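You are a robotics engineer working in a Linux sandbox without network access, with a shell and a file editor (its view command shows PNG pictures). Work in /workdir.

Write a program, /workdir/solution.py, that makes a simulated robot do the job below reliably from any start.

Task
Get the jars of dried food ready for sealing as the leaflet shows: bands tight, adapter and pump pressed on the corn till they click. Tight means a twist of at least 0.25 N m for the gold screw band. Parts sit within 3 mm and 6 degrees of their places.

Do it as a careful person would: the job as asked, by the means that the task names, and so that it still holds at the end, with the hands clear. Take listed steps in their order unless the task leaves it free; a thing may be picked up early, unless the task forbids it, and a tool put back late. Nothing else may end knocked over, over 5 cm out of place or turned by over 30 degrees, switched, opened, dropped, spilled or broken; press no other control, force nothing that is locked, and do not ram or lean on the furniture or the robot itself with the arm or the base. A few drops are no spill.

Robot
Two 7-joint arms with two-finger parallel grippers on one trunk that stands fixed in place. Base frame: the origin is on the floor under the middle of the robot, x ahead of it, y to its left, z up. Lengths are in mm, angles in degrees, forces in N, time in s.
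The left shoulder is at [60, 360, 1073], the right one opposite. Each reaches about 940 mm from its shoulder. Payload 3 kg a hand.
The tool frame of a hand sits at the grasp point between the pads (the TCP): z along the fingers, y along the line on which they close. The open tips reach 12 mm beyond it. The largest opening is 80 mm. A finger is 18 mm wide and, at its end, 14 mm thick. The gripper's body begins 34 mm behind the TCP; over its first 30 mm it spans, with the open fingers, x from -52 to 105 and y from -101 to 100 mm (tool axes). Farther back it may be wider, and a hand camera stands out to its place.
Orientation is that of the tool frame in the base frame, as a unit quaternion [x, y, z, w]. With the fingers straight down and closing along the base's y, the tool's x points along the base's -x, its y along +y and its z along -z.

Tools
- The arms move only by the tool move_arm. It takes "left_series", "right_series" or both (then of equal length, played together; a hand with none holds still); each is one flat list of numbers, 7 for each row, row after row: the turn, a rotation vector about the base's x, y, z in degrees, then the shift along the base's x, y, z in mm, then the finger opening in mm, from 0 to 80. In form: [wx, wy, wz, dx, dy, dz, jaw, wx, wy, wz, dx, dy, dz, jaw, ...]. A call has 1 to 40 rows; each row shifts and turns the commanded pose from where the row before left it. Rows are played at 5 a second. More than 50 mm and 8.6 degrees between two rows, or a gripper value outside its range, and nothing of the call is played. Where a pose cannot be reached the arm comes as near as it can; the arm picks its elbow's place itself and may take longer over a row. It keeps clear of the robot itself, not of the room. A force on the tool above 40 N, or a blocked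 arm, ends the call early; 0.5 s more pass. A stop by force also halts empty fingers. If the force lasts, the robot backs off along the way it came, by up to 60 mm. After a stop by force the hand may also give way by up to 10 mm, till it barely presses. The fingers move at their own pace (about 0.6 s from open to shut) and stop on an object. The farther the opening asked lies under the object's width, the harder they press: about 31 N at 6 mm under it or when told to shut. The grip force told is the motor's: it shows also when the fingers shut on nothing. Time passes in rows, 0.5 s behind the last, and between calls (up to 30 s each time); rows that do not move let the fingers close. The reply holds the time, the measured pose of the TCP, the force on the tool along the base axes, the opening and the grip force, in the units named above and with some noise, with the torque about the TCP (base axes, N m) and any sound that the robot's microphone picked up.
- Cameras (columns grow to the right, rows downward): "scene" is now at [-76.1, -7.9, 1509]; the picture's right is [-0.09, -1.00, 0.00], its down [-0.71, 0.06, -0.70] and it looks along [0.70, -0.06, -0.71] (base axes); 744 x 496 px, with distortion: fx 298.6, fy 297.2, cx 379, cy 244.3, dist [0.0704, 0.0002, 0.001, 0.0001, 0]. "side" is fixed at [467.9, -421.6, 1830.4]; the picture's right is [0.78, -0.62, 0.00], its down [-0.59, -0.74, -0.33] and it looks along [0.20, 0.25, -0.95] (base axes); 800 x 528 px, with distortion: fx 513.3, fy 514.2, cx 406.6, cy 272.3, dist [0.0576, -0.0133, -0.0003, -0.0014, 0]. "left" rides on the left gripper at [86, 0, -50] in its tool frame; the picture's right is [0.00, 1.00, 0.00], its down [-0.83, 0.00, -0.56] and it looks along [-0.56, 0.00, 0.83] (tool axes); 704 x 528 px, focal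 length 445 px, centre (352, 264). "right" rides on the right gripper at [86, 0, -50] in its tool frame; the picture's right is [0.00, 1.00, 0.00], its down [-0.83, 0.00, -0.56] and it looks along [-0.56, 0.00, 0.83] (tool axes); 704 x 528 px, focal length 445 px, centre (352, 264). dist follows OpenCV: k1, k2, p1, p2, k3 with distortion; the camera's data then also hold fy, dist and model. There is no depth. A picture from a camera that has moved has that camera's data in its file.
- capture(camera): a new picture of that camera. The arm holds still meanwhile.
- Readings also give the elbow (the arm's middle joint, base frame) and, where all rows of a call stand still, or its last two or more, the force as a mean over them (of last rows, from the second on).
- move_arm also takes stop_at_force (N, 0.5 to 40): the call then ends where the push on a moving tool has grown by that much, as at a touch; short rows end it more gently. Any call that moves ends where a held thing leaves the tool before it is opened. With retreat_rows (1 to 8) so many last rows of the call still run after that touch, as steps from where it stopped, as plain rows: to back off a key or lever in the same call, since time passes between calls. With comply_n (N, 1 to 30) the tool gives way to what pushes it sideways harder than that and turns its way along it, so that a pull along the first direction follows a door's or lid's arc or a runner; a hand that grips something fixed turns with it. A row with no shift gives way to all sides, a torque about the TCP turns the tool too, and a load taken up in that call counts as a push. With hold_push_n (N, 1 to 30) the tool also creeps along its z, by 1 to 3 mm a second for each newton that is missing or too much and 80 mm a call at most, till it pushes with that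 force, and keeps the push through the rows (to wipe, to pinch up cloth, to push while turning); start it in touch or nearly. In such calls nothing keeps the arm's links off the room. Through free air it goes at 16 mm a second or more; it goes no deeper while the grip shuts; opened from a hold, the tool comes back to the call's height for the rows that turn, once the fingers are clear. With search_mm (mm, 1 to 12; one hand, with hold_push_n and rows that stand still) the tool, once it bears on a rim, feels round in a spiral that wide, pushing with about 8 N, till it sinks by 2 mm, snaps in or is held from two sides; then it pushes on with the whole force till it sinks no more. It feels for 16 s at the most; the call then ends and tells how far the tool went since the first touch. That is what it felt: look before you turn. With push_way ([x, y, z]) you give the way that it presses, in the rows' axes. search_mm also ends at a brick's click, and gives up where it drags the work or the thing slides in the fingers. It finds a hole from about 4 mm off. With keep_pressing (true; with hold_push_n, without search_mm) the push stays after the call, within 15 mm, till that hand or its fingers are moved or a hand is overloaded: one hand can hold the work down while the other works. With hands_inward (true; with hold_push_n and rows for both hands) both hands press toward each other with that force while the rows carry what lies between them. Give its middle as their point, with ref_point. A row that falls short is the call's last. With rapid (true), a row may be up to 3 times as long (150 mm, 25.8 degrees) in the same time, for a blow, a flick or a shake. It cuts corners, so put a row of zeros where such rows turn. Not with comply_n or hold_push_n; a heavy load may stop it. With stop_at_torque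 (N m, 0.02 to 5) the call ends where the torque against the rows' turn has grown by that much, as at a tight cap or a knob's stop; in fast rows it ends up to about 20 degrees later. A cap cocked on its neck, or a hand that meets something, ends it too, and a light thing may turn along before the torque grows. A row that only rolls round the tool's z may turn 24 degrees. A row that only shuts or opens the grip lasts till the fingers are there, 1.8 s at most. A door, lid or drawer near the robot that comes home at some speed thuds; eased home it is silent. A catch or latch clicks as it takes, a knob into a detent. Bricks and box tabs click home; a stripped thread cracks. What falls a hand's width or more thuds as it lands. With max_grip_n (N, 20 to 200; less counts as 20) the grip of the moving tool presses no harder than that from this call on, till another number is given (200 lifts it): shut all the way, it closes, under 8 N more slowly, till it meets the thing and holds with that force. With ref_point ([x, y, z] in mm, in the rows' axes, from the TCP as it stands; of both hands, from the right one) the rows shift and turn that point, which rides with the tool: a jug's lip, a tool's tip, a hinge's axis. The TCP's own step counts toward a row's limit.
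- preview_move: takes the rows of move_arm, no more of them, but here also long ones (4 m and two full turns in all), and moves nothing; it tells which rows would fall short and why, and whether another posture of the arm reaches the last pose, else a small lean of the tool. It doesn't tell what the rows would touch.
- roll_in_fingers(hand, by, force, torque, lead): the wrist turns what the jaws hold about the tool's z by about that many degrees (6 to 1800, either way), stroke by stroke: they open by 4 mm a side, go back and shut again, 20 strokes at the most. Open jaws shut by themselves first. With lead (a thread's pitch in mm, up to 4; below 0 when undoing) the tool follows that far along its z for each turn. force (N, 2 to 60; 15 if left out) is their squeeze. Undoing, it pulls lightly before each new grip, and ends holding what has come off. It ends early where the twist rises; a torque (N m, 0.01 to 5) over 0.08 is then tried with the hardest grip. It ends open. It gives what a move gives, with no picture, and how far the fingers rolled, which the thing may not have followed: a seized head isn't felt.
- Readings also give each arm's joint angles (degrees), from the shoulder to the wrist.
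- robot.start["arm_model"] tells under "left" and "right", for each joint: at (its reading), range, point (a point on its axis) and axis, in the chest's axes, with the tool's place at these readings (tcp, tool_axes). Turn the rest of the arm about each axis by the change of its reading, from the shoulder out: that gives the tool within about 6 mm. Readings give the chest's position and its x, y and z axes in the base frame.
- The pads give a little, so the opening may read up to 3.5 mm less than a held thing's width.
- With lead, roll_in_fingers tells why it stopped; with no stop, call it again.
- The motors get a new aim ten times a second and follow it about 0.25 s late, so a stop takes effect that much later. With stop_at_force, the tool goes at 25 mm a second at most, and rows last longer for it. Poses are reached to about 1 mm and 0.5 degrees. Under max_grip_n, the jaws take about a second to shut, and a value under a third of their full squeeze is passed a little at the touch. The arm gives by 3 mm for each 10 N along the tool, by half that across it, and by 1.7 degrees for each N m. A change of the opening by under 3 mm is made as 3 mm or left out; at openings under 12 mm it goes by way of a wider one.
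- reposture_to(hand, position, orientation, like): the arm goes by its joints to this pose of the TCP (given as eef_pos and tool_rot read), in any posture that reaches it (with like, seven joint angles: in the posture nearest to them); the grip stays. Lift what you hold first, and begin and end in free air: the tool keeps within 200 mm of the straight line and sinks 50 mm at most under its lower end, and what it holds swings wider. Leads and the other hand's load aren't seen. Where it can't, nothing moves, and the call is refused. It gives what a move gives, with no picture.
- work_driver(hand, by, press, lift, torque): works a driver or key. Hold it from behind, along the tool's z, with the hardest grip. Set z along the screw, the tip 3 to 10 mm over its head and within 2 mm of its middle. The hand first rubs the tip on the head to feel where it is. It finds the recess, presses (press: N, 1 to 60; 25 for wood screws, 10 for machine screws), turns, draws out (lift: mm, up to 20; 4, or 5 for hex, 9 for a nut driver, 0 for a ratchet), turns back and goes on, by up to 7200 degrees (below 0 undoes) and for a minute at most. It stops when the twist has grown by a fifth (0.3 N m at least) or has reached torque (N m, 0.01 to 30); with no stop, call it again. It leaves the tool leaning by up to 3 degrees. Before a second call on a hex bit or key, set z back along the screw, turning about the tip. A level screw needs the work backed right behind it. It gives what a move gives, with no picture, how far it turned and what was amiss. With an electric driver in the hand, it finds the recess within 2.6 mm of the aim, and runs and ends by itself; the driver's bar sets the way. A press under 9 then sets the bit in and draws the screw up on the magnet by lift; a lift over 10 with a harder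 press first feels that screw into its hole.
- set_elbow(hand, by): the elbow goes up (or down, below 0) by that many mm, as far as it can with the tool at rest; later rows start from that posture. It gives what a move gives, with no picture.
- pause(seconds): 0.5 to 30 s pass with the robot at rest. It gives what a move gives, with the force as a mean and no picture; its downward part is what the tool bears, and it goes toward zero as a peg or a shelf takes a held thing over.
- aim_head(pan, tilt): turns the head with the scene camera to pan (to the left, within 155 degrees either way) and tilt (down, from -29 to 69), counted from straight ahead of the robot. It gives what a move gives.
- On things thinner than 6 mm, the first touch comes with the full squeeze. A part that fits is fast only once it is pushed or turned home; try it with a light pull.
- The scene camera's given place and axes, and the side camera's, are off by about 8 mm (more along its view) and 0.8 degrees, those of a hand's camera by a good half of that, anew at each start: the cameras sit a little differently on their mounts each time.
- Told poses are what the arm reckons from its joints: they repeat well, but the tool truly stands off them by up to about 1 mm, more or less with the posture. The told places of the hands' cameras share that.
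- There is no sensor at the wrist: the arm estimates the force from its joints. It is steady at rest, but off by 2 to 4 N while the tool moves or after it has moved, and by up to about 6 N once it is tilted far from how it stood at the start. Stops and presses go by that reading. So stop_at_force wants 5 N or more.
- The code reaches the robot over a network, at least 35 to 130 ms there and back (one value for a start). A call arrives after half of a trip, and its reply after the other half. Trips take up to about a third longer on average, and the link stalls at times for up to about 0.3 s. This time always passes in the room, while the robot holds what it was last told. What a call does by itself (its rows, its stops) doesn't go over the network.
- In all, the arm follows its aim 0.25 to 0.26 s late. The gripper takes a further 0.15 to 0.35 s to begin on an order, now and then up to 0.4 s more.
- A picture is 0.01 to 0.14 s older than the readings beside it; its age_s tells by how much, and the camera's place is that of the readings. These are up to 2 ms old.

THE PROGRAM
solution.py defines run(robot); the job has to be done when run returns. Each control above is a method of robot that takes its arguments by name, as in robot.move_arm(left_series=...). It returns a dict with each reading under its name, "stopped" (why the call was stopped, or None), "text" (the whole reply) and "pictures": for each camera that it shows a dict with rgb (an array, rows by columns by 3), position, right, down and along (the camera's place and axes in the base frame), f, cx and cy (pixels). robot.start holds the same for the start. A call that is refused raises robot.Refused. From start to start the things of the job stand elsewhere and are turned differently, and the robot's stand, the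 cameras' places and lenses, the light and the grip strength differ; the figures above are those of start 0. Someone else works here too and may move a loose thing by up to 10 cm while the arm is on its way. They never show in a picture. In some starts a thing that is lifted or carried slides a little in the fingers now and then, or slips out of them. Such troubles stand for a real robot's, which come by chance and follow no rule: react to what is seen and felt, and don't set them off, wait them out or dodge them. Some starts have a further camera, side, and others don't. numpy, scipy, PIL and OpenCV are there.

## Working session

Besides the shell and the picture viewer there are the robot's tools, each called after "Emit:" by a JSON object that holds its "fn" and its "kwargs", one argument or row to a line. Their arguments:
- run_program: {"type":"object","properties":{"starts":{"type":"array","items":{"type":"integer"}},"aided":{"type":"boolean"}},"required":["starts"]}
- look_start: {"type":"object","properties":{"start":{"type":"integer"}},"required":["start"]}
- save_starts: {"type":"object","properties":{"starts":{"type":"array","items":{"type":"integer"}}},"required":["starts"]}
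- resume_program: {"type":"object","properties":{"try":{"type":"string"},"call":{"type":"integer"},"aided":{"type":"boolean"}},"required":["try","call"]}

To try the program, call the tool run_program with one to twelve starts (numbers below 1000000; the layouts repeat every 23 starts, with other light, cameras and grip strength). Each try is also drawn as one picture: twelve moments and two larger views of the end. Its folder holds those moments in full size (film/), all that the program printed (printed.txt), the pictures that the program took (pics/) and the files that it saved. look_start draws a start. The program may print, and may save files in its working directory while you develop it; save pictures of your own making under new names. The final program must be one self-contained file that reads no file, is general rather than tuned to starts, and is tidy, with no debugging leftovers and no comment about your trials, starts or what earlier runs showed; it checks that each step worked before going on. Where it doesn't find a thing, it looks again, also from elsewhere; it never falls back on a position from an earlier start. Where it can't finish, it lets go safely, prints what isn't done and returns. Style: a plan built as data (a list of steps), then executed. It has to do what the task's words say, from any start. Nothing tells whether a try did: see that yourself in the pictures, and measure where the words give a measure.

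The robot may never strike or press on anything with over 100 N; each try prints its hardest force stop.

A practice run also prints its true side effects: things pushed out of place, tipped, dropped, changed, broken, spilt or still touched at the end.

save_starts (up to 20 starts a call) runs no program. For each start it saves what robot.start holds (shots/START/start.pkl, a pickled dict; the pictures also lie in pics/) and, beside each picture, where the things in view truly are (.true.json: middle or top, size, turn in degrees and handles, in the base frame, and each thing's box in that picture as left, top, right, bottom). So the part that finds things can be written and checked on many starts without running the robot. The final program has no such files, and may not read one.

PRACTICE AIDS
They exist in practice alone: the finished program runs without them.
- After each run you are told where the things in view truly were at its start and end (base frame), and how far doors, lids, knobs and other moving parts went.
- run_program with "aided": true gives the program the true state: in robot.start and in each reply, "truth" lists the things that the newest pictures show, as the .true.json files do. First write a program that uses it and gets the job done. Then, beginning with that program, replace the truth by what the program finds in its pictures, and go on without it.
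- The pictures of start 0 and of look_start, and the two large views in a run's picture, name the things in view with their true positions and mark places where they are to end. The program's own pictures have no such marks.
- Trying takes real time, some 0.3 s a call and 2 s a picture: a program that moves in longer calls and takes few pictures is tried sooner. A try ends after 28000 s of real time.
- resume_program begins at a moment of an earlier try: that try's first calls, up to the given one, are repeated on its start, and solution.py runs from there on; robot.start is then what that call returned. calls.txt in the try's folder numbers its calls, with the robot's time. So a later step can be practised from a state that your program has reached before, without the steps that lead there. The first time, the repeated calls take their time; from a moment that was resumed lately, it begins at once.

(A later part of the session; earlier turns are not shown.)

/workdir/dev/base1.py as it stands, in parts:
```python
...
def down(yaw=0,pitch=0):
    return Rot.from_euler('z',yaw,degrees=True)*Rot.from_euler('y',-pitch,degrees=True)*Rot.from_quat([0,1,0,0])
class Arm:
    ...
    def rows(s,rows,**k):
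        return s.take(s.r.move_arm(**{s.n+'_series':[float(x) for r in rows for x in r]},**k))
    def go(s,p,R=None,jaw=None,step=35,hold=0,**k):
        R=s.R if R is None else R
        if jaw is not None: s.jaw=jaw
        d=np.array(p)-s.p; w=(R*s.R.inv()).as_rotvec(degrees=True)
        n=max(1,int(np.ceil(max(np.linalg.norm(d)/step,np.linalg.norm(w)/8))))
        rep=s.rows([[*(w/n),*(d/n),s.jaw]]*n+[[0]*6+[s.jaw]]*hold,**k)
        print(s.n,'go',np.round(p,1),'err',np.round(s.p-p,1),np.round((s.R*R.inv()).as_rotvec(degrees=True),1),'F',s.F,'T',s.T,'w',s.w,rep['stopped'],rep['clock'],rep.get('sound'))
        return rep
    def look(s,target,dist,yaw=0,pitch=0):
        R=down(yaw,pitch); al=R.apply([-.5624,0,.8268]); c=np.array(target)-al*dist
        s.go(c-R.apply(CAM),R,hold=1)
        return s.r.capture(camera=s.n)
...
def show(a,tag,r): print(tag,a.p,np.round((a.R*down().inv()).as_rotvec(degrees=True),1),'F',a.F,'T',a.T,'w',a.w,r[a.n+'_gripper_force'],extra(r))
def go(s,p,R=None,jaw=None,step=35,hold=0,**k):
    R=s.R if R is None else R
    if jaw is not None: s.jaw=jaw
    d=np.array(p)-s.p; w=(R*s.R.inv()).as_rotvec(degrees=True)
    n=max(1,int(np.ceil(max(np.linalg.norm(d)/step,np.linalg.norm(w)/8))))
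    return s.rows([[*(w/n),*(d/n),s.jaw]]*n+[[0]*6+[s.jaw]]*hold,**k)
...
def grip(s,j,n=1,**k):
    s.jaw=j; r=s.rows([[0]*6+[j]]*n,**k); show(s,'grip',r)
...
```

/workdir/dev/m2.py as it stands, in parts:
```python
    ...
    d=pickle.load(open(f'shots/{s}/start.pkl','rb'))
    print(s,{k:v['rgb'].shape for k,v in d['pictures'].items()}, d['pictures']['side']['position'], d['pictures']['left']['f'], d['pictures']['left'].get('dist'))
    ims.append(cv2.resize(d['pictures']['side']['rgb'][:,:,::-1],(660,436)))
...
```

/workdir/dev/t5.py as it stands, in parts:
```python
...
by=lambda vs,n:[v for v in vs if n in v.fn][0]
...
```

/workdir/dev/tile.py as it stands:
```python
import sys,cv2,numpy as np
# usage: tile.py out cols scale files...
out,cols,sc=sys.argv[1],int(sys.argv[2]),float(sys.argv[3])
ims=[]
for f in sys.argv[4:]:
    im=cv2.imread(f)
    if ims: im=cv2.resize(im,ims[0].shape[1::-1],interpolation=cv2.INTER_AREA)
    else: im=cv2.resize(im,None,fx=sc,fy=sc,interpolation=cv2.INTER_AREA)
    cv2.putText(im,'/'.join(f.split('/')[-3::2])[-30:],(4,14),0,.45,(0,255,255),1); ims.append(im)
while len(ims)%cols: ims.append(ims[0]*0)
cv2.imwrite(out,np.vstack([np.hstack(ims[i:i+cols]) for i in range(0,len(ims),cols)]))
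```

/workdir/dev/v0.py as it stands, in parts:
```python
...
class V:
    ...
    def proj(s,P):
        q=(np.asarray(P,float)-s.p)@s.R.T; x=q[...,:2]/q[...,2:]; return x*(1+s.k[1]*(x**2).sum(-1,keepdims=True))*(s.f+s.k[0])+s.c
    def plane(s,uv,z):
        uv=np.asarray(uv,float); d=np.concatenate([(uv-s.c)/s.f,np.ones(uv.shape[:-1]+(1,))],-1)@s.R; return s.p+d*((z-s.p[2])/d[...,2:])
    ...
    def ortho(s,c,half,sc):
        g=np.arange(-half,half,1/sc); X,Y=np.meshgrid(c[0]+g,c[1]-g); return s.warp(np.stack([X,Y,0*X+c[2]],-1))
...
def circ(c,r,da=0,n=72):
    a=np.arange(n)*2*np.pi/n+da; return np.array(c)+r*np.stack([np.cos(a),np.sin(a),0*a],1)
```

Emit:
{"fn": "run_program", "kwargs": {
  "starts": [0],
  "aided": true
}}

```text
start 0: the program ran to its end; ended at 175 s after 114 calls; force stops 2, the hardest at 55 N; side effects: none; picture: runs/008_start0/film.png
truly, at the start (base frame, mm): jar holder middle [724.0, -129.0, 758.0], turned -1.0 degrees; jar of dried corn middle [591.0, 85.0, 793.0], turned -90.0 degrees; oxygen absorber middle [580.0, 290.0, 752.0], turned -90.0 degrees; gold jar lid middle [591.0, -325.0, 758.0], turned -90.0 degrees; jar of dried peas middle [571.0, 185.0, 793.0], turned -165.0 degrees; oxygen absorber middle [668.0, 317.0, 752.0], turned -152.0 degrees; gold jar lid middle [591.0, -425.0, 758.0], turned -90.0 degrees; jar of dried carrots middle [695.0, 85.0, 793.0], turned -90.0 degrees; oxygen absorber middle [770.0, 214.0, 752.0], turned 8.0 degrees; gold jar lid middle [695.0, -325.0, 758.0], turned -90.0 degrees; jar of dried beets middle [695.0, 185.0, 793.0], turned -90.0 degrees; oxygen absorber middle [884.0, 197.0, 748.0], turned -153.0 degrees; gold jar lid middle [695.0, -425.0, 758.0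], turned -90.0 degrees; gold screw band middle [591.0, -525.0, 753.0], turned -90.0 degrees; gold screw band middle [695.0, -525.0, 753.0], turned -90.0 degrees; gold screw band middle [801.0, -437.0, 753.0], turned -80.0 degrees
truly, at the end (base frame, mm): jar holder middle [724.0, -129.0, 758.0], turned -1.0 degrees; jar of dried corn middle [538.0, 59.0, 787.0], turned -81.0 degrees; oxygen absorber middle [574.0, 186.0, 820.0], turned -86.0 degrees; gold jar lid middle [668.0, -67.0, 761.0], turned -90.0 degrees; jar of dried peas middle [571.0, 185.0, 793.0], turned -165.0 degrees; oxygen absorber middle [712.0, 185.0, 820.0], turned -153.0 degrees; gold jar lid middle [591.0, -425.0, 758.0], turned -90.0 degrees; jar of dried carrots middle [675.0, 92.0, 781.0], turned -78.0 degrees; oxygen absorber middle [770.0, 214.0, 752.0], turned 8.0 degrees; gold jar lid middle [695.0, -325.0, 758.0], turned -90.0 degrees; jar of dried beets middle [709.0, 184.0, 793.0], turned -91.0 degrees; oxygen absorber middle [884.0, 197.0, 748.0], turned -153.0 degrees; gold jar lid middle [695.0, -425.0, 758.0], turned -90.0 degrees; gold screw band middle [591.0, -525.0, 753.0], turned -90.0 degrees; gold screw band middle [695.0, -525.0, 753.0], turned -90.0 degrees; gold screw band middle [801.0, -437.0, 753.0], turned -80.0 degrees
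5] T [-0.05  0.17  0.22] w 0.0 24.1 ['stops so far: 2, the hardest at 55 N']
lift [667.9 -67.5 960.3] [ -0.2  -0.1 -30.2] F [-0.5 -0.5  0.6] T [-0.26  0.14  0.08] w 0.0 24.0 ['stops so far: 2, the hardest at 55 N']
   []
down [669.1 -67.4 820.2] [  0.1  -0.1 -30.3] F [-0.2  1.4  1. ] T [-0.2   0.16  0.2 ] w 0.0 24.1 ['stops so far: 2, the hardest at 55 N']
grip [669.1 -67.4 820.1] [  0.1  -0.1 -29.8] F [-0.5  1.4  1.2] T [-0.22  0.16  0.23] w 80.1 0.0 ['stops so far: 2, the hardest at 55 N']
   []
grip [ 591.9 -325.   759.6] [ 0.  -0.2 44.9] F [0.1 0.8 1.5] T [-0.05  0.03 -0.02] w 65.5 31.2 ['stops so far: 2, the hardest at 55 N']
   [('ar lid', [590.0, -325.0, 918.0], -90.0, 1)]
lid down [668.2 -66.8 849.6] [-0.1 -0.2 44.7] F [ 1.1  0.4 -0.5] T [-0.08 -0.05  0.16] w 65.5 31.2 ['stops so far: 2, the hardest at 55 N']
grip [668.2 -66.8 849.7] [-0.1 -0.2 44.7] F [ 1.1  0.3 -0.6] T [-0.08 -0.05  0.15] w 79.5 0.0 ['stops so far: 2, the hardest at 55 N']
   [('ar lid', [668.0, -68.0, 761.0], -90.0, 0)]
grip [ 799.4 -339.5  790. ] [-0.3 -0.2  0. ] F [ 0.4 -0.4  0. ] T [ 0.01 -0.01  0.04] w 33.6 31.5 ['stops so far: 2, the hardest at 55 N']
ad down [669.1 -67.3 870.2] [-0.1 -0.3 -0.1] F [0.9 0.2 0.2] T [-0.08  0.03 -0.02] w 33.6 31.4 ['stops so far: 2, the hardest at 55 N']
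push10 [669.2 -67.4 850.4] [-0.1 -0.3 -0.1] F [-0.6 -0.2 -0.7] T [-0.12 -0.13  0.07] w 33.6 30.9 ['stops so far: 2, the hardest at 55 N']
push15 [669.9 -66.7 822.6] [-0.1 -0.3 -0.1] F [0.1 0.1 6.3] T [ 0.15 -0.14  0.06] w 33.6 30.6 ['stops so far: 2, the hardest at 55 N']
push20 [670.  -66.6 822.6] [ 0.  -0.6 -0.1] F [-4.3 -2.  18.8] T [-0.2  -0.05 -0.02] w 33.6 30.7 ['stops so far: 2, the hardest at 55 N']
push25 [670.8 -66.5 822. ] [ 0.1 -0.9 -0.1] F [-3.9 -3.3 23.9] T [-0.17  0.04 -0.01] w 33.6 31.1 ['stops so far: 2, the hardest at 55 N']
push30 [670.9 -66.5 821.8] [ 0.  -1.  -0.1] F [-6.9 -4.8 28.3] T [0.05 0.08 0.08] w 33.6 31.0 ['stops so far: 2, the hardest at 55 N']
pull [669.7 -66.8 821.7] [ 0.  -0.6 -0.2] F [1.4 0.6 0.8] T [-0.07  0.06  0.18] w 33.6 31.4 ['stops so far: 2, the hardest at 55 N', "stopped in row 2 (right hand): the force on the tool changed by as much as was asked; the commanded pose now lies on the row's line, as far along as the tool got"]
   [('ar lid', [668.0, -67.0, 761.0], -90.0, 0)]
grip [668.9 -67.1 821.7] [ 0.  -0.3 -0.2] F [0.6 0.1 0.3] T [-0.07 -0.03  0.  ] w 79.5 0.0 ['stops so far: 2, the hardest at 55 N']
   [('ar lid', [668.0, -67.0, 761.0], -90.0, 0)]
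```

```bash
cd /workdir; d=$(ls -d runs/* | tail -1); echo $d; sed -e 's/(left hand).*//; s/(right hand): the force.*got//' $d/printed.txt | grep -v 'w 79\|w 80.1' | cut -c1-200 | head -42
```

```text
runs/008_start0
grip [668.  317.2 768.5] [  0.1   0.1 -90.2] F [-0.1 -0.8  1. ] T [-0.11  0.08  0.04] w 34.2 30.7 []
probe [695.5 184.9 854.4] [ -0.1   0.1 -89.9] F [-0.1  1.6  1.7] T [-0.25 -0.03  0.3 ] w 34.2 30.9 ["stopped in row 8 
   [('sorber', [695.0, 185.0, 838.0], -151.0, 0), (' beets', [695.0, 185.0, 793.0], -90.0, 0)]
grip [694.9 184.7 854.4] [  0.3  -0.4 -89.8] F [0.  1.1 1.3] T [-0.17  0.1   0.12] w 39.2 0.0 []
   [('sorber', [694.0, 185.0, 820.0], -151.0, 0), (' beets', [695.0, 185.0, 793.0], -90.0, 0)]
top [695.  184.3 840.3] [  0.1  -0.1 -90.2] F [-1.8  1.4  1.5] T [-0.39 -0.08  0.2 ] w 0.0 24.5 ["stopped in row 10 
drag [698.2 184.5 840. ] [  0.1  -0.1 -90.2] F [-2.3  1.3  3.5] T [-0.25 -0.08  0.17] w 0.0 23.8 []
   [('sorber', [707.0, 184.0, 820.0], -152.0, 0), (' beets', [706.0, 184.0, 793.0], -90.0, 0)]
grip [580.9 289.9 768.9] [  0.1  -0.3 -89.6] F [-1.4  0.5  1.9] T [-0.12  0.01  0.23] w 34.2 30.0 ['stopped in row 2 
probe [570.9 185.1 854.3] [  0.3  -0.1 -90. ] F [-1.2  1.   1.3] T [-0.17  0.02  0.03] w 34.2 29.9 ["stopped in row 6 
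   [('sorber', [571.0, 186.0, 837.0], -90.0, 0), ('d peas', [571.0, 185.0, 793.0], -165.0, 0)]
grip [570.8 185.2 855.4] [ -0.1   0.3 -90. ] F [-1.4  0.6  0.8] T [-0.28 -0.07  0.04] w 38.4 0.2 []
   [('sorber', [570.0, 186.0, 820.0], -86.0, 0), ('d peas', [571.0, 185.0, 793.0], -165.0, 0)]
top [570.7 185.9 840.2] [  0.1   0.  -89.8] F [-1.   1.4  0.3] T [-0.37  0.01  0.15] w 0.0 24.1 ["stopped in row 10 
drag [574.9 186.  840. ] [  0.    0.  -89.8] F [-2.2  0.5  4.1] T [-0.34 -0.16  0.15] w 0.0 24.1 []
   [('sorber', [574.0, 186.0, 820.0], -86.0, 0), ('d peas', [571.0, 185.0, 793.0], -165.0, 0)]
grip [777.  214.6 795.4] [  -1.7   -1.7 -129.7] F [-1.6 -0.4  3.9] T [-0.15  0.11 -0.11] w 0.0 24.3 ['stops so far: 1, the hardest at 46 N']
probe [694.   84.6 845. ] [   0.     0.  -130.2] F [-1.   0.8  2.4] T [-0.11 -0.09  0.26] w 0.0 23.9 ['stops so far: 1, the hardest at 46 N']
   [('arrots', [695.0, 85.0, 793.0], -90.0, 0)]
grip [694.7  84.9 846.1] [   0.     0.  -129.7] F [-0.6  1.5  1.2] T [-0.27  0.1   0.14] w 31.1 0.0 ['stops so far: 1, the hardest at 46 N']
grip [694.8  85.3 919. ] [   0.     0.  -130.2] F [-0.8 -0.4 -1.6] T [-0.01  0.11  0.36] w 31.1 0.0 ['stops so far: 1, the hardest at 46 N']
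   [('arrots', [696.0, 86.0, 866.0], -90.0, 0)]
grip [601.4  84.5 915.3] [ -0.8  -1.4 -29.5] F [-1.1 -0.3 -0.9] T [ 0.01 -0.19  0.1 ] w 0.0 24.6 ['stops so far: 2, the hardest at 55 N']
lift [590.5  84.9 960.8] [  0.    0.1 -30.3] F [-1.2  0.4 -0.1] T [-0.14 -0.08  0.13] w 0.0 24.1 ['stops so far: 2, the hardest at 55 N']
   []
down [669.1 -66.5 849.7] [  0.1  -0.1 -29.8] F [-1.   0.6  0.6] T [-0.07 -0.15  0.35] w 0.0 24.3 ['stops so far: 2, the hardest at 55 N']
   []
grip [668.7 -67.7 828.2] [ -0.2   0.  -29.7] F [ 0.  -0.2  0.5] T [-0.05  0.17  0.22] w 0.0 24.1 ['stops so far: 2, the hardest at 55 N']
lift [667.9 -67.5 960.3] [ -0.2  -0.1 -30.2] F [-0.5 -0.5  0.6] T [-0.26  0.14  0.08] w 0.0 24.0 ['stops so far: 2, the hardest at 55 N']
   []
down [669.1 -67.4 820.2] [  0.1  -0.1 -30.3] F [-0.2  1.4  1. ] T [-0.2   0.16  0.2 ] w 0.0 24.1 ['stops so far: 2, the hardest at 55 N']
   []
grip [ 591.9 -325.   759.6] [ 0.  -0.2 44.9] F [0.1 0.8 1.5] T [-0.05  0.03 -0.02] w 65.5 31.2 ['stops so far: 2, the hardest at 55 N']
   [('ar lid', [590.0, -325.0, 918.0], -90.0, 1)]
lid down [668.2 -66.8 849.6] [-0.1 -0.2 44.7] F [ 1.1  0.4 -0.5] T [-0.08 -0.05  0.16] w 65.5 31.2 ['stops so far: 2, the hardest at 55 N']
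   [('ar lid', [668.0, -68.0, 761.0], -90.0, 0)]
grip [ 799.4 -339.5  790. ] [-0.3 -0.2  0. ] F [ 0.4 -0.4  0. ] T [ 0.01 -0.01  0.04] w 33.6 31.5 ['stops so far: 2, the hardest at 55 N']
ad down [669.1 -67.3 870.2] [-0.1 -0.3 -0.1] F [0.9 0.2 0.2] T [-0.08  0.03 -0.02] w 33.6 31.4 ['stops so far: 2, the hardest at 55 N']
push10 [669.2 -67.4 850.4] [-0.1 -0.3 -0.1] F [-0.6 -0.2 -0.7] T [-0.12 -0.13  0.07] w 33.6 30.9 ['stops so far: 2, the hardest at 55 N']
push15 [669.9 -66.7 822.6] [-0.1 -0.3 -0.1] F [0.1 0.1 6.3] T [ 0.15 -0.14  0.06] w 33.6 30.6 ['stops so far: 2, the hardest at 55 N']
push20 [670.  -66.6 822.6] [ 0.  -0.6 -0.1] F [-4.3 -2.  18.8] T [-0.2  -0.05 -0.02] w 33.6 30.7 ['stops so far: 2, the hardest at 55 N']
push25 [670.8 -66.5 822. ] [ 0.1 -0.9 -0.1] F [-3.9 -3.3 23.9] T [-0.17  0.04 -0.01] w 33.6 31.1 ['stops so far: 2, the hardest at 55 N']
```

```bash
cd /workdir
cat dev/base1.py > solution.py; cat >> solution.py <<'E'
def near(robot,cam,P,r=45):
    t=robot.capture(camera=cam)['truth']; o=[(x['name'][-6:],x['centre'],x['yaw'],x['tilt']) for x in t if np.hypot(x['centre'][0]-P[0],x['centre'][1]-P[1])<r]; print('  ',o); return {a:np.array(b) for a,b,c,d in o}
def run(robot):
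    L=Arm(robot,'left'); R=Arm(robot,'right'); Z=np.array([0,0,1.])
    L.go([520,130,1000],down(0)); R.go([450,-350,1050],down(60)); R.look([500,130,1050],330,90,55)
    L.go([520,130,1000],down(-90)); robot.capture(camera='right'); L.go([520,130,1050],down(-90,80)); robot.capture(camera='right'); print(L.p,L.R.as_quat()); L.go([520,130,1000],down(-30))
    R.go([450,-400,1050],down())
    T=np.array([668.5,-67.4,0]); A=np.array([591,85,0.]); o=down(-30)
    L.go(A+920*Z,o); L.go(A+841*Z,o,step=15); L.grip(0); show(L,'lift',L.go(A+960*Z,o)); near(robot,'left',A)
    L.go(T+960*Z,o); L.go(T+880*Z,o); show(L,'down',L.go(T+850*Z,o,step=3,stop_at_force=8)); L.grip(80); L.go(T+920*Z,o); near(robot,'left',T)
    L.go(T+829*Z,o,step=15); L.grip(0); show(L,'lift',L.go(T+960*Z,o,hold=20)); near(robot,'left',T)
    L.go(T+855*Z,o); show(L,'down',L.go(T+820*Z,o,step=3,stop_at_force=8)); L.grip(80); L.go(T+920*Z,o); near(robot,'left',T)
    L.go([500,250,1000],down())
    o=down(45); A=np.array([591,-325,0]); R.go(A+900*Z,o); R.go(A+800*Z,o); R.go(A+759*Z,o,step=10); R.grip(0); R.go(A+920*Z,o); near(robot,'right',A); R.go(T+920*Z,o); R.go(T+875*Z,o)
    show(R,'lid down',R.go(T+850*Z,step=2,stop_at_force=6)); R.grip(80,2); R.go(T+915*Z); near(robot,'right',T)
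    o=down(0); A=np.array([799.2,-340,0]); R.go(A+915*Z,o); R.go(A+850*Z,o,jaw=50,hold=3); robot.capture(camera='right'); R.go(A+790*Z,o,jaw=50,step=10); R.grip(0); R.go(A+950*Z,o); robot.capture(camera='right'); R.go(T+950*Z,o); R.go(T+912*Z,o); robot.capture(camera='right')
    show(R,'ad down',R.go(T+870*Z,step=2,stop_at_force=6)); robot.capture(camera='right')
    for f in (10,15,20,25,30): show(R,'push%d'%f,R.rows([[0]*7]*6,hold_push_n=f))
    show(R,'pull',R.go(R.p+3*Z,step=1)); near(robot,'right',T); R.go(R.p-10*Z,step=1,stop_at_force=6)
    R.grip(80); R.go(T+960*Z,o); near(robot,'right',T); R.go([450,-400,1050],down())
E
```

```text
(no output)
```

Emit:
{"fn": "run_program", "kwargs": {
  "starts": [0],
  "aided": true
}}

```text
start 0: the program ran to its end; ended at 105 s after 67 calls; force stops 0; side effects: none; picture: runs/009_start0/film.png
truly, at the start (base frame, mm): jar holder middle [724.0, -129.0, 758.0], turned -1.0 degrees; jar of dried corn middle [591.0, 85.0, 793.0], turned -90.0 degrees; oxygen absorber middle [580.0, 290.0, 752.0], turned -90.0 degrees; gold jar lid middle [591.0, -325.0, 758.0], turned -90.0 degrees; jar of dried peas middle [571.0, 185.0, 793.0], turned -165.0 degrees; oxygen absorber middle [668.0, 317.0, 752.0], turned -152.0 degrees; gold jar lid middle [591.0, -425.0, 758.0], turned -90.0 degrees; jar of dried carrots middle [695.0, 85.0, 793.0], turned -90.0 degrees; oxygen absorber middle [770.0, 214.0, 752.0], turned 8.0 degrees; gold jar lid middle [695.0, -325.0, 758.0], turned -90.0 degrees; jar of dried beets middle [695.0, 185.0, 793.0], turned -90.0 degrees; oxygen absorber middle [884.0, 197.0, 748.0], turned -153.0 degrees; gold jar lid middle [695.0, -425.0, 758.0], turned -90.0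 degrees; gold screw band middle [591.0, -525.0, 753.0], turned -90.0 degrees; gold screw band middle [695.0, -525.0, 753.0], turned -90.0 degrees; gold screw band middle [801.0, -437.0, 753.0], turned -80.0 degrees
truly, at the end (base frame, mm): jar holder middle [724.0, -129.0, 758.0], turned -1.0 degrees; jar of dried corn middle [669.0, -67.0, 808.0], turned -90.0 degrees; oxygen absorber middle [580.0, 290.0, 752.0], turned -90.0 degrees; gold jar lid middle [669.0, -66.0, 857.0], turned -90.0 degrees; jar of dried peas middle [571.0, 185.0, 793.0], turned -165.0 degrees; oxygen absorber middle [668.0, 317.0, 752.0], turned -152.0 degrees; gold jar lid middle [591.0, -425.0, 758.0], turned -90.0 degrees; jar of dried carrots middle [695.0, 85.0, 793.0], turned -90.0 degrees; oxygen absorber middle [770.0, 214.0, 752.0], turned 8.0 degrees; gold jar lid middle [695.0, -325.0, 758.0], turned -90.0 degrees; jar of dried beets middle [695.0, 185.0, 793.0], turned -90.0 degrees; oxygen absorber middle [884.0, 197.0, 748.0], turned -153.0 degrees; gold jar lid middle [695.0, -425.0, 758.0], turned -90.0 degrees; gold screw band middle [591.0, -525.0, 753.0], turned -90.0 degrees; gold screw band middle [695.0, -525.0, 753.0], turned -90.0 degrees; gold screw band middle [801.0, -437.0, 753.0], turned -80.0 degrees
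-0.1 -30.4] F [-1.8 -0.3  0. ] T [-0.12  0.    0.13] w 72.2 31.1 []
lift [668.1 -67.7 960. ] [ -0.2   0.1 -29.9] F [-0.2  0.1 -1.9] T [-0.08  0.06  0.11] w 72.2 31.2 []
   [('d corn', [667.0, -68.0, 939.0], -89.0, 0)]
down [669.  -68.3 829.3] [  0.1   0.2 -30.1] F [-1.3  0.3 -1.3] T [ 0.   -0.12  0.26] w 72.2 30.9 ["stopped in row 12 (left hand): the force on the tool changed by as much as was asked; the commanded pose now lies on the row's line, as far along as the tool got"]
grip [669.1 -68.3 829.5] [  0.1   0.2 -30.1] F [-1.3  0.4  1.4] T [-0.17  0.    0.32] w 80.1 0.1 []
   [('d corn', [668.0, -68.0, 808.0], -89.0, 0)]
grip [ 591.6 -324.8  758.8] [ 0.1  0.  45.2] F [ 0.5 -0.3  0. ] T [-0.07  0.05  0.05] w 65.8 31.0 []
   [('ar lid', [590.0, -325.0, 919.0], -90.0, 1)]
lid down [669.4 -67.4 865.2] [-0.2  0.2 44.9] F [ 0.2  1.3 -1.8] T [-0.21 -0.06 -0.14] w 66.1 31.2 ["stopped in row 8 (right hand): the force on the tool changed by as much as was asked; the commanded pose now lies on the row's line, as far along as the tool got"]
grip [669.4 -67.2 866.2] [-0.2  0.2 44.9] F [ 0.5  1.5 -0.4] T [-0.24  0.07 -0.17] w 80.1 0.2 []
   [('d corn', [668.0, -68.0, 808.0], -89.0, 0), ('ar lid', [668.0, -68.0, 857.0], -90.0, 0)]
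grip [ 799.2 -339.6  790.3] [-0.2  0.2  0.2] F [ 1.2 -0.1  0.4] T [ 0.09 -0.1  -0.13] w 33.6 31.0 []
ad down [668.7 -67.1 897.4] [ 0.3 -0.3  0.1] F [-0.3  0.7 -1. ] T [ 0.04 -0.11  0.08] w 33.6 31.0 ["stopped in row 11 (right hand): the force on the tool changed by as much as was asked; the commanded pose now lies on the row's line, as far along as the tool got"]
push10 [669.  -67.  893.8] [ 0.3 -0.3  0.1] F [-1.9 -0.7  8.5] T [-0.23 -0.03  0.05] w 33.6 31.2 []
push15 [669.6 -66.8 892.8] [ 0.3 -0.5  0.1] F [-3.9 -0.9 14.1] T [-0.26  0.03  0.03] w 33.6 31.3 []
push20 [670.1 -66.8 891.4] [ 0.3 -0.6  0.1] F [-2.   0.7 18.3] T [-0.19 -0.08  0.  ] w 33.6 31.2 []
push25 [669.9 -66.7 885.3] [ 0.1 -0.6  0.1] F [-3.8 -1.7 20.8] T [-0.11 -0.1   0.05] w 33.6 31.2 ['heard: snap']
push30 [670.3 -66.5 885.2] [-0.1 -0.7  0.2] F [-8.8 -3.6 30.8] T [-0.3   0.03  0.01] w 33.6 31.0 []
pull [669.9 -66.7 885.1] [ 0.  -0.9  0.2] F [-5.7 -2.7 25.9] T [-0.26 -0.1   0.07] w 33.6 31.4 []
   [('d corn', [669.0, -67.0, 808.0], -89.0, 0), ('ar lid', [669.0, -66.0, 857.0], -90.0, 0)]
grip [668.3 -66.9 885. ] [ 0.  -0.3 -0.2] F [ 0.2  0.7 -0.5] T [-0.08 -0.16 -0.16] w 80.1 0.1 []
   [('d corn', [669.0, -67.0, 808.0], -90.0, 0), ('ar lid', [669.0, -66.0, 857.0], -90.0, 0)]
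```

```bash
cd /workdir; d=$(ls -d runs/* | tail -1); echo $d; sed -e 's/(left hand).*//; s/(right hand): the force.*got//' $d/printed.txt | grep -v 'w 79\|w 80.1' | cut -c1-200 | head -16; F=($(ls $d/pics/*.png | grep -v /000)); python3 dev/tile.py dev/a.png 3 0.9 ${F[0]} ${F[1]} ${F[2]} ${F[3]} ${F[11]} ${F[14]}
```

```text
runs/009_start0
[ 520.   129.9 1049.8] [ 0.53995815  0.54095808 -0.45496474  0.45696459]
grip [591.   85.4 840.6] [ -0.1  -0.2 -30. ] F [0.  0.  0.8] T [-0.12  0.17  0.06] w 65.2 31.7 []
lift [590.4  85.6 958.9] [ -0.2   0.  -30. ] F [-0.8  2.  -3. ] T [-0.3  -0.05  0.06] w 65.2 30.8 []
   [('d corn', [590.0, 85.0, 911.0], -90.0, 0)]
down [668.  -67.1 855.7] [ -0.2   0.1 -29.9] F [-0.9  0.  -1.4] T [-0.11 -0.15  0.14] w 65.2 31.2 ["stopped in row 11 
   [('d corn', [668.0, -68.0, 808.0], -90.0, 0)]
grip [668.8 -68.2 829.3] [ -0.1  -0.1 -30.4] F [-1.8 -0.3  0. ] T [-0.12  0.    0.13] w 72.2 31.1 []
lift [668.1 -67.7 960. ] [ -0.2   0.1 -29.9] F [-0.2  0.1 -1.9] T [-0.08  0.06  0.11] w 72.2 31.2 []
   [('d corn', [667.0, -68.0, 939.0], -89.0, 0)]
down [669.  -68.3 829.3] [  0.1   0.2 -30.1] F [-1.3  0.3 -1.3] T [ 0.   -0.12  0.26] w 72.2 30.9 ["stopped in row 12 
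   [('d corn', [668.0, -68.0, 808.0], -89.0, 0)]
grip [ 591.6 -324.8  758.8] [ 0.1  0.  45.2] F [ 0.5 -0.3  0. ] T [-0.07  0.05  0.05] w 65.8 31.0 []
   [('ar lid', [590.0, -325.0, 919.0], -90.0, 1)]
lid down [669.4 -67.4 865.2] [-0.2  0.2 44.9] F [ 0.2  1.3 -1.8] T [-0.21 -0.06 -0.14] w 66.1 31.2 ["stopped in row 8 "]
   [('d corn', [668.0, -68.0, 808.0], -89.0, 0), ('ar lid', [668.0, -68.0, 857.0], -90.0, 0)]
grip [ 799.2 -339.6  790.3] [-0.2  0.2  0.2] F [ 1.2 -0.1  0.4] T [ 0.09 -0.1  -0.13] w 33.6 31.0 []
```

View /workdir/dev/a.png

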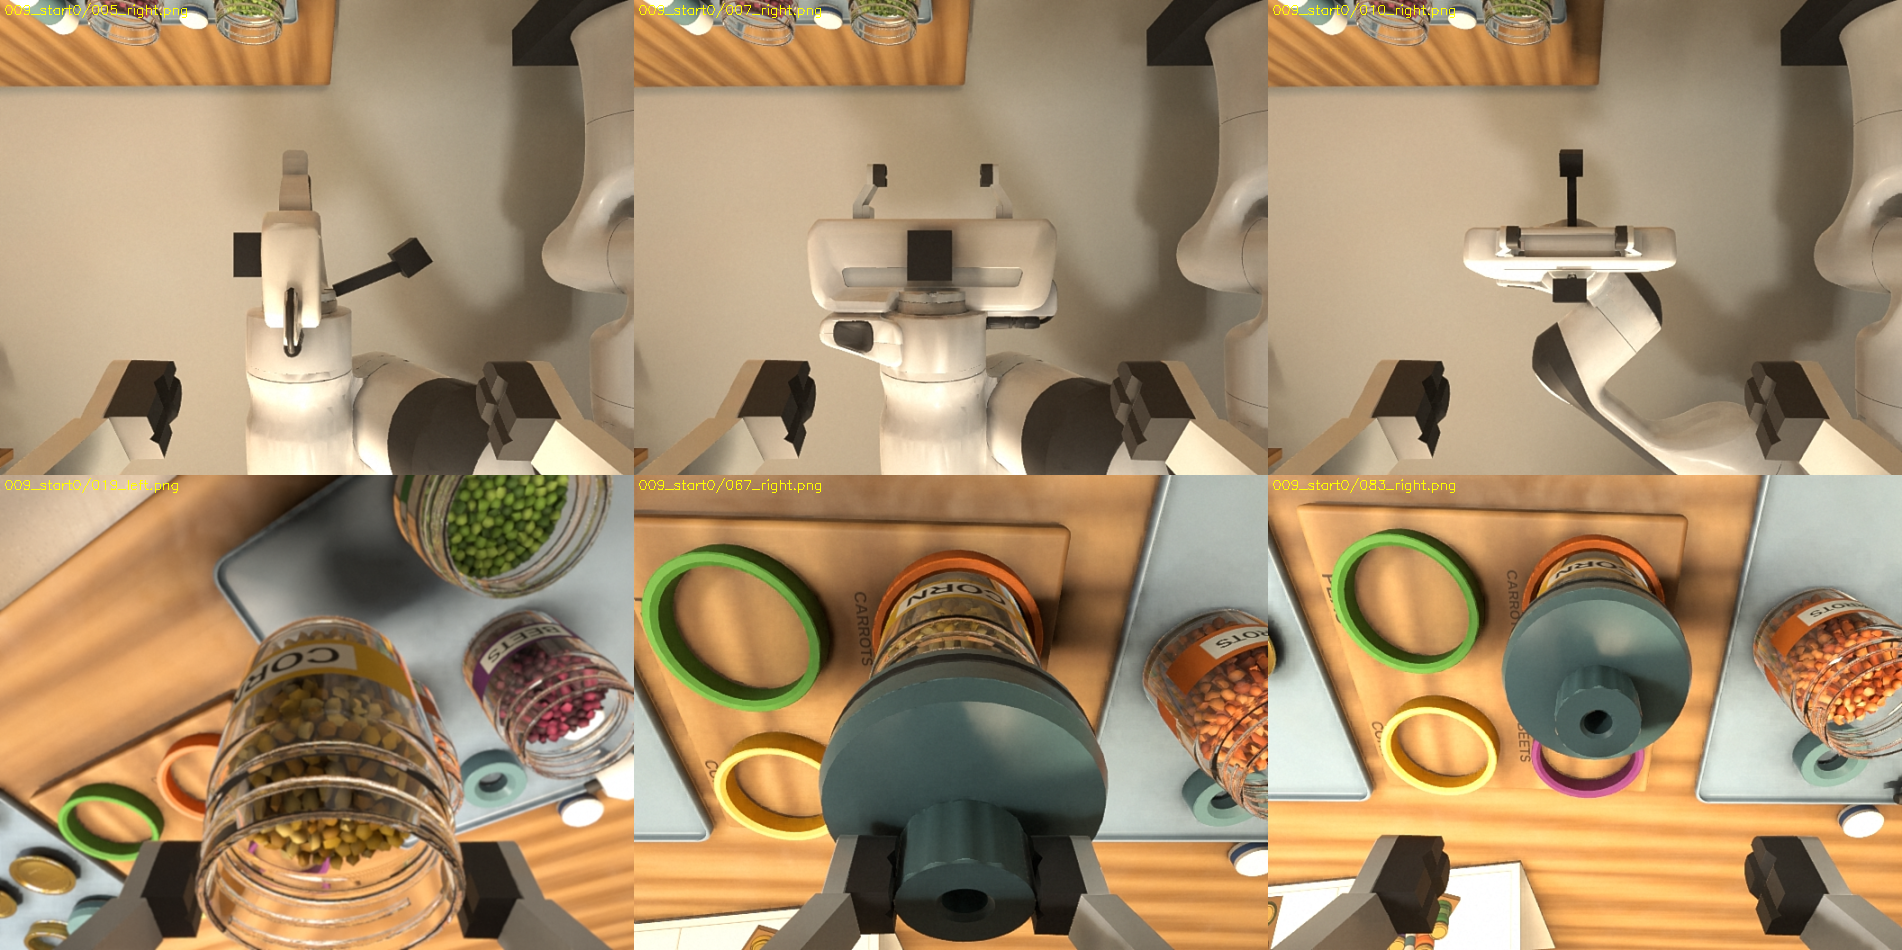

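```bash
cd /workdir
cd dev; cat > t6.py <<'E'
from v0 import *
import pickle
import matplotlib
E
python3 t6.py 2>&1 | tail -1; cat > t6.py <<'E'
from v0 import *
import pickle
pts={}
def chroma(rgb): l=np.log(rgb.astype('f4')+6); return np.stack([l[...,0]-l[...,1],l[...,2]-l[...,1]],-1)
W=[]
for s in range(23):
  d=pickle.load(open(f'../shots/{s}/start.pkl','rb'))
  for side in ('left','right'):
    v=V(f'../shots/{s}/pics/000_{side}.png'); rgb=cv2.GaussianBlur(d['pictures'][side]['rgb'],(0,0),1); ch=chroma(rgb)
    uu,vv=np.meshgrid(np.arange(704),np.arange(528)); Q=v.plane(np.stack([uu,vv],-1),740)
    m=(ch[...,0]>.12)&(ch[...,1]<-.2)&(rgb.max(-1)<245)&(rgb.max(-1)>60)&(Q[...,0]>560)&(vv<390); w=np.median(ch[m],0); W.append(w); ch=ch-w+[.35,-.5]
    def add(n,P):
        uv=v.proj(P).round().astype(int); ok=(uv[:,0]>0)&(uv[:,0]<703)&(uv[:,1]>0)&(uv[:,1]<385); uv=uv[ok]; pts.setdefault(n,[]).append(ch[uv[:,1],uv[:,0]])
    T=json.load(open(f'../shots/{s}/pics/000_{side}.true.json'))['things']
    for t in T:
        c=np.array(t['centre']); n=t['name']
        if 'lid' in n: add('gold',np.r_[circ(c,25,n=8),circ(c,12,n=4)]); add('tray',circ(c+[0,0,-14],60,.785,4)[:1])
        if 'absorber' in n: add('white',circ(c+[0,0,8],5,n=3))
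        if 'dried' in n: add(n.split()[-1],np.r_[circ(c+[0,0,17],18,n=10),circ(c+[0,0,17],9,n=5)])
    pts.setdefault('wood',[]).append(ch[m][::2500])
    pts.setdefault('all',[]).append(np.c_[ch[(Q[...,0]>540)&(vv<390)][::25],rgb[(Q[...,0]>540)&(vv<390)][::25]])
W=np.array(W); print(W.mean(0),W.std(0),W.min(0),W.max(0))
im=np.full((900,1800,3),255,'u1'); f=lambda p:(int(300+p[0]*420),int(200-p[1]*420))
for k in (0,900):
  for g in np.arange(-1.6,1.5,.2):
    x,y=f((g,g)); cv2.line(im,(x+k,0),(x+k,900),(220,)*3) if x>0 else 0; cv2.line(im,(k,y),(900+k,y),(220,)*3); cv2.putText(im,'%.1f'%g,(k,y),0,.4,0); x>0 and cv2.putText(im,'%.1f'%g,(x+k,895),0,.4,0)
col=dict(gold=(0,160,200),tray=(255,120,0),white=(0,0,0),corn=(0,255,255),peas=(0,200,0),carrots=(0,0,255),beets=(200,0,200),wood=(30,70,120))
for n,c in col.items():
    for p in np.concatenate(pts[n]): cv2.circle(im,f(p),2,c,-1)
for p in np.concatenate(pts['all']): x,y=f(p); cv2.circle(im,(x+900,y),1,[int(q) for q in p[:1:-1]],-1)
cv2.imwrite('a.png',im)
E
python3 t6.py
```

```text
ModuleNotFoundError: No module named 'matplotlib'
[ 0.33750787 -0.47954854] [0.03197305 0.02696831] [ 0.2814126 -0.5288439] [ 0.42121363 -0.40546513]
```

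View /workdir/dev/a.png

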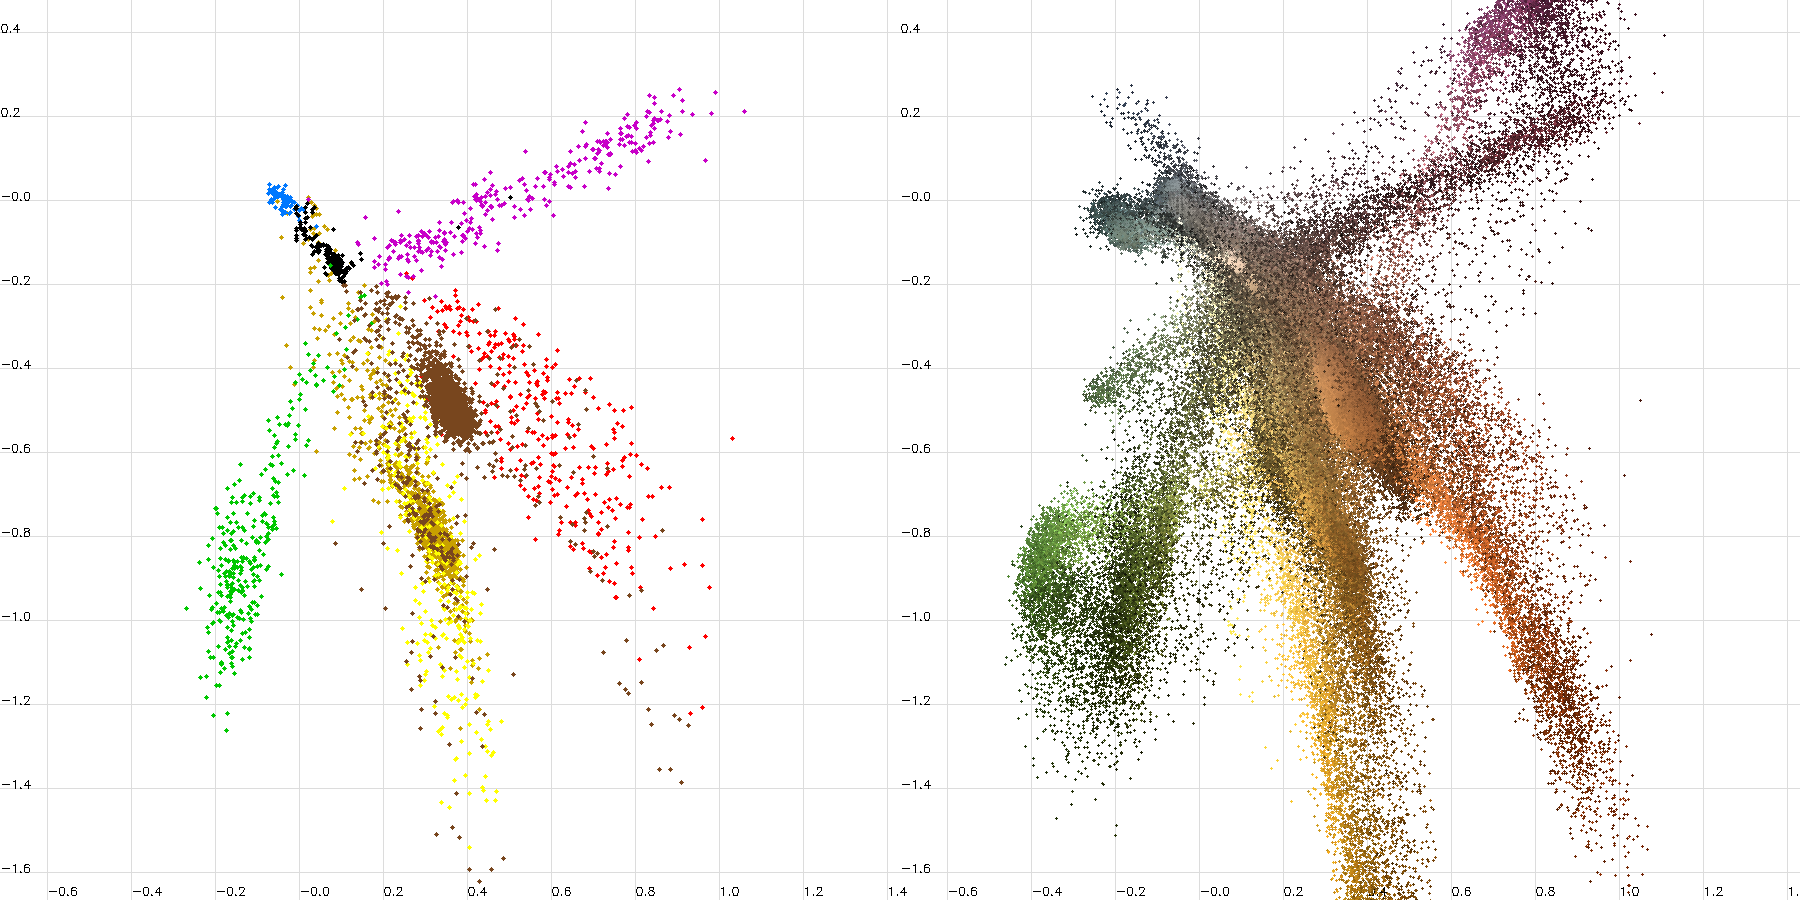

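```bash
cd /workdir/dev; cat > t7.py <<'E'
from t5 import *
a=by(VL,'004_start0/pics/064'); b=by(VL,'003_start0/pics/024'); c=by(VL,'003_start0/pics/026')
ims=[v.ortho([845,255,765],75,5) for v in (a,b,c)]
for im in ims:
    for k in range(0,750,50): cv2.line(im,(k,0),(k,10),(0,0,255)); cv2.line(im,(0,k),(10,k),(0,0,255))
cv2.imwrite('a.png',np.hstack([i[:,120:630] for i in ims]+[cv2.resize(cv2.imread('../shots/7/pics/000_side.png')[255:330,245:295],None,fx=10,fy=10,interpolation=cv2.INTER_CUBIC)])); print([v.p for v in (a,b,c)])
E
python3 t7.py
```

```text
[array([716.971186, 297.777807, 951.67426 ]), array([ 708.615549,  202.67817 , 1030.193722]), array([ 708.616279,  203.67734 , 1029.193822])]
```

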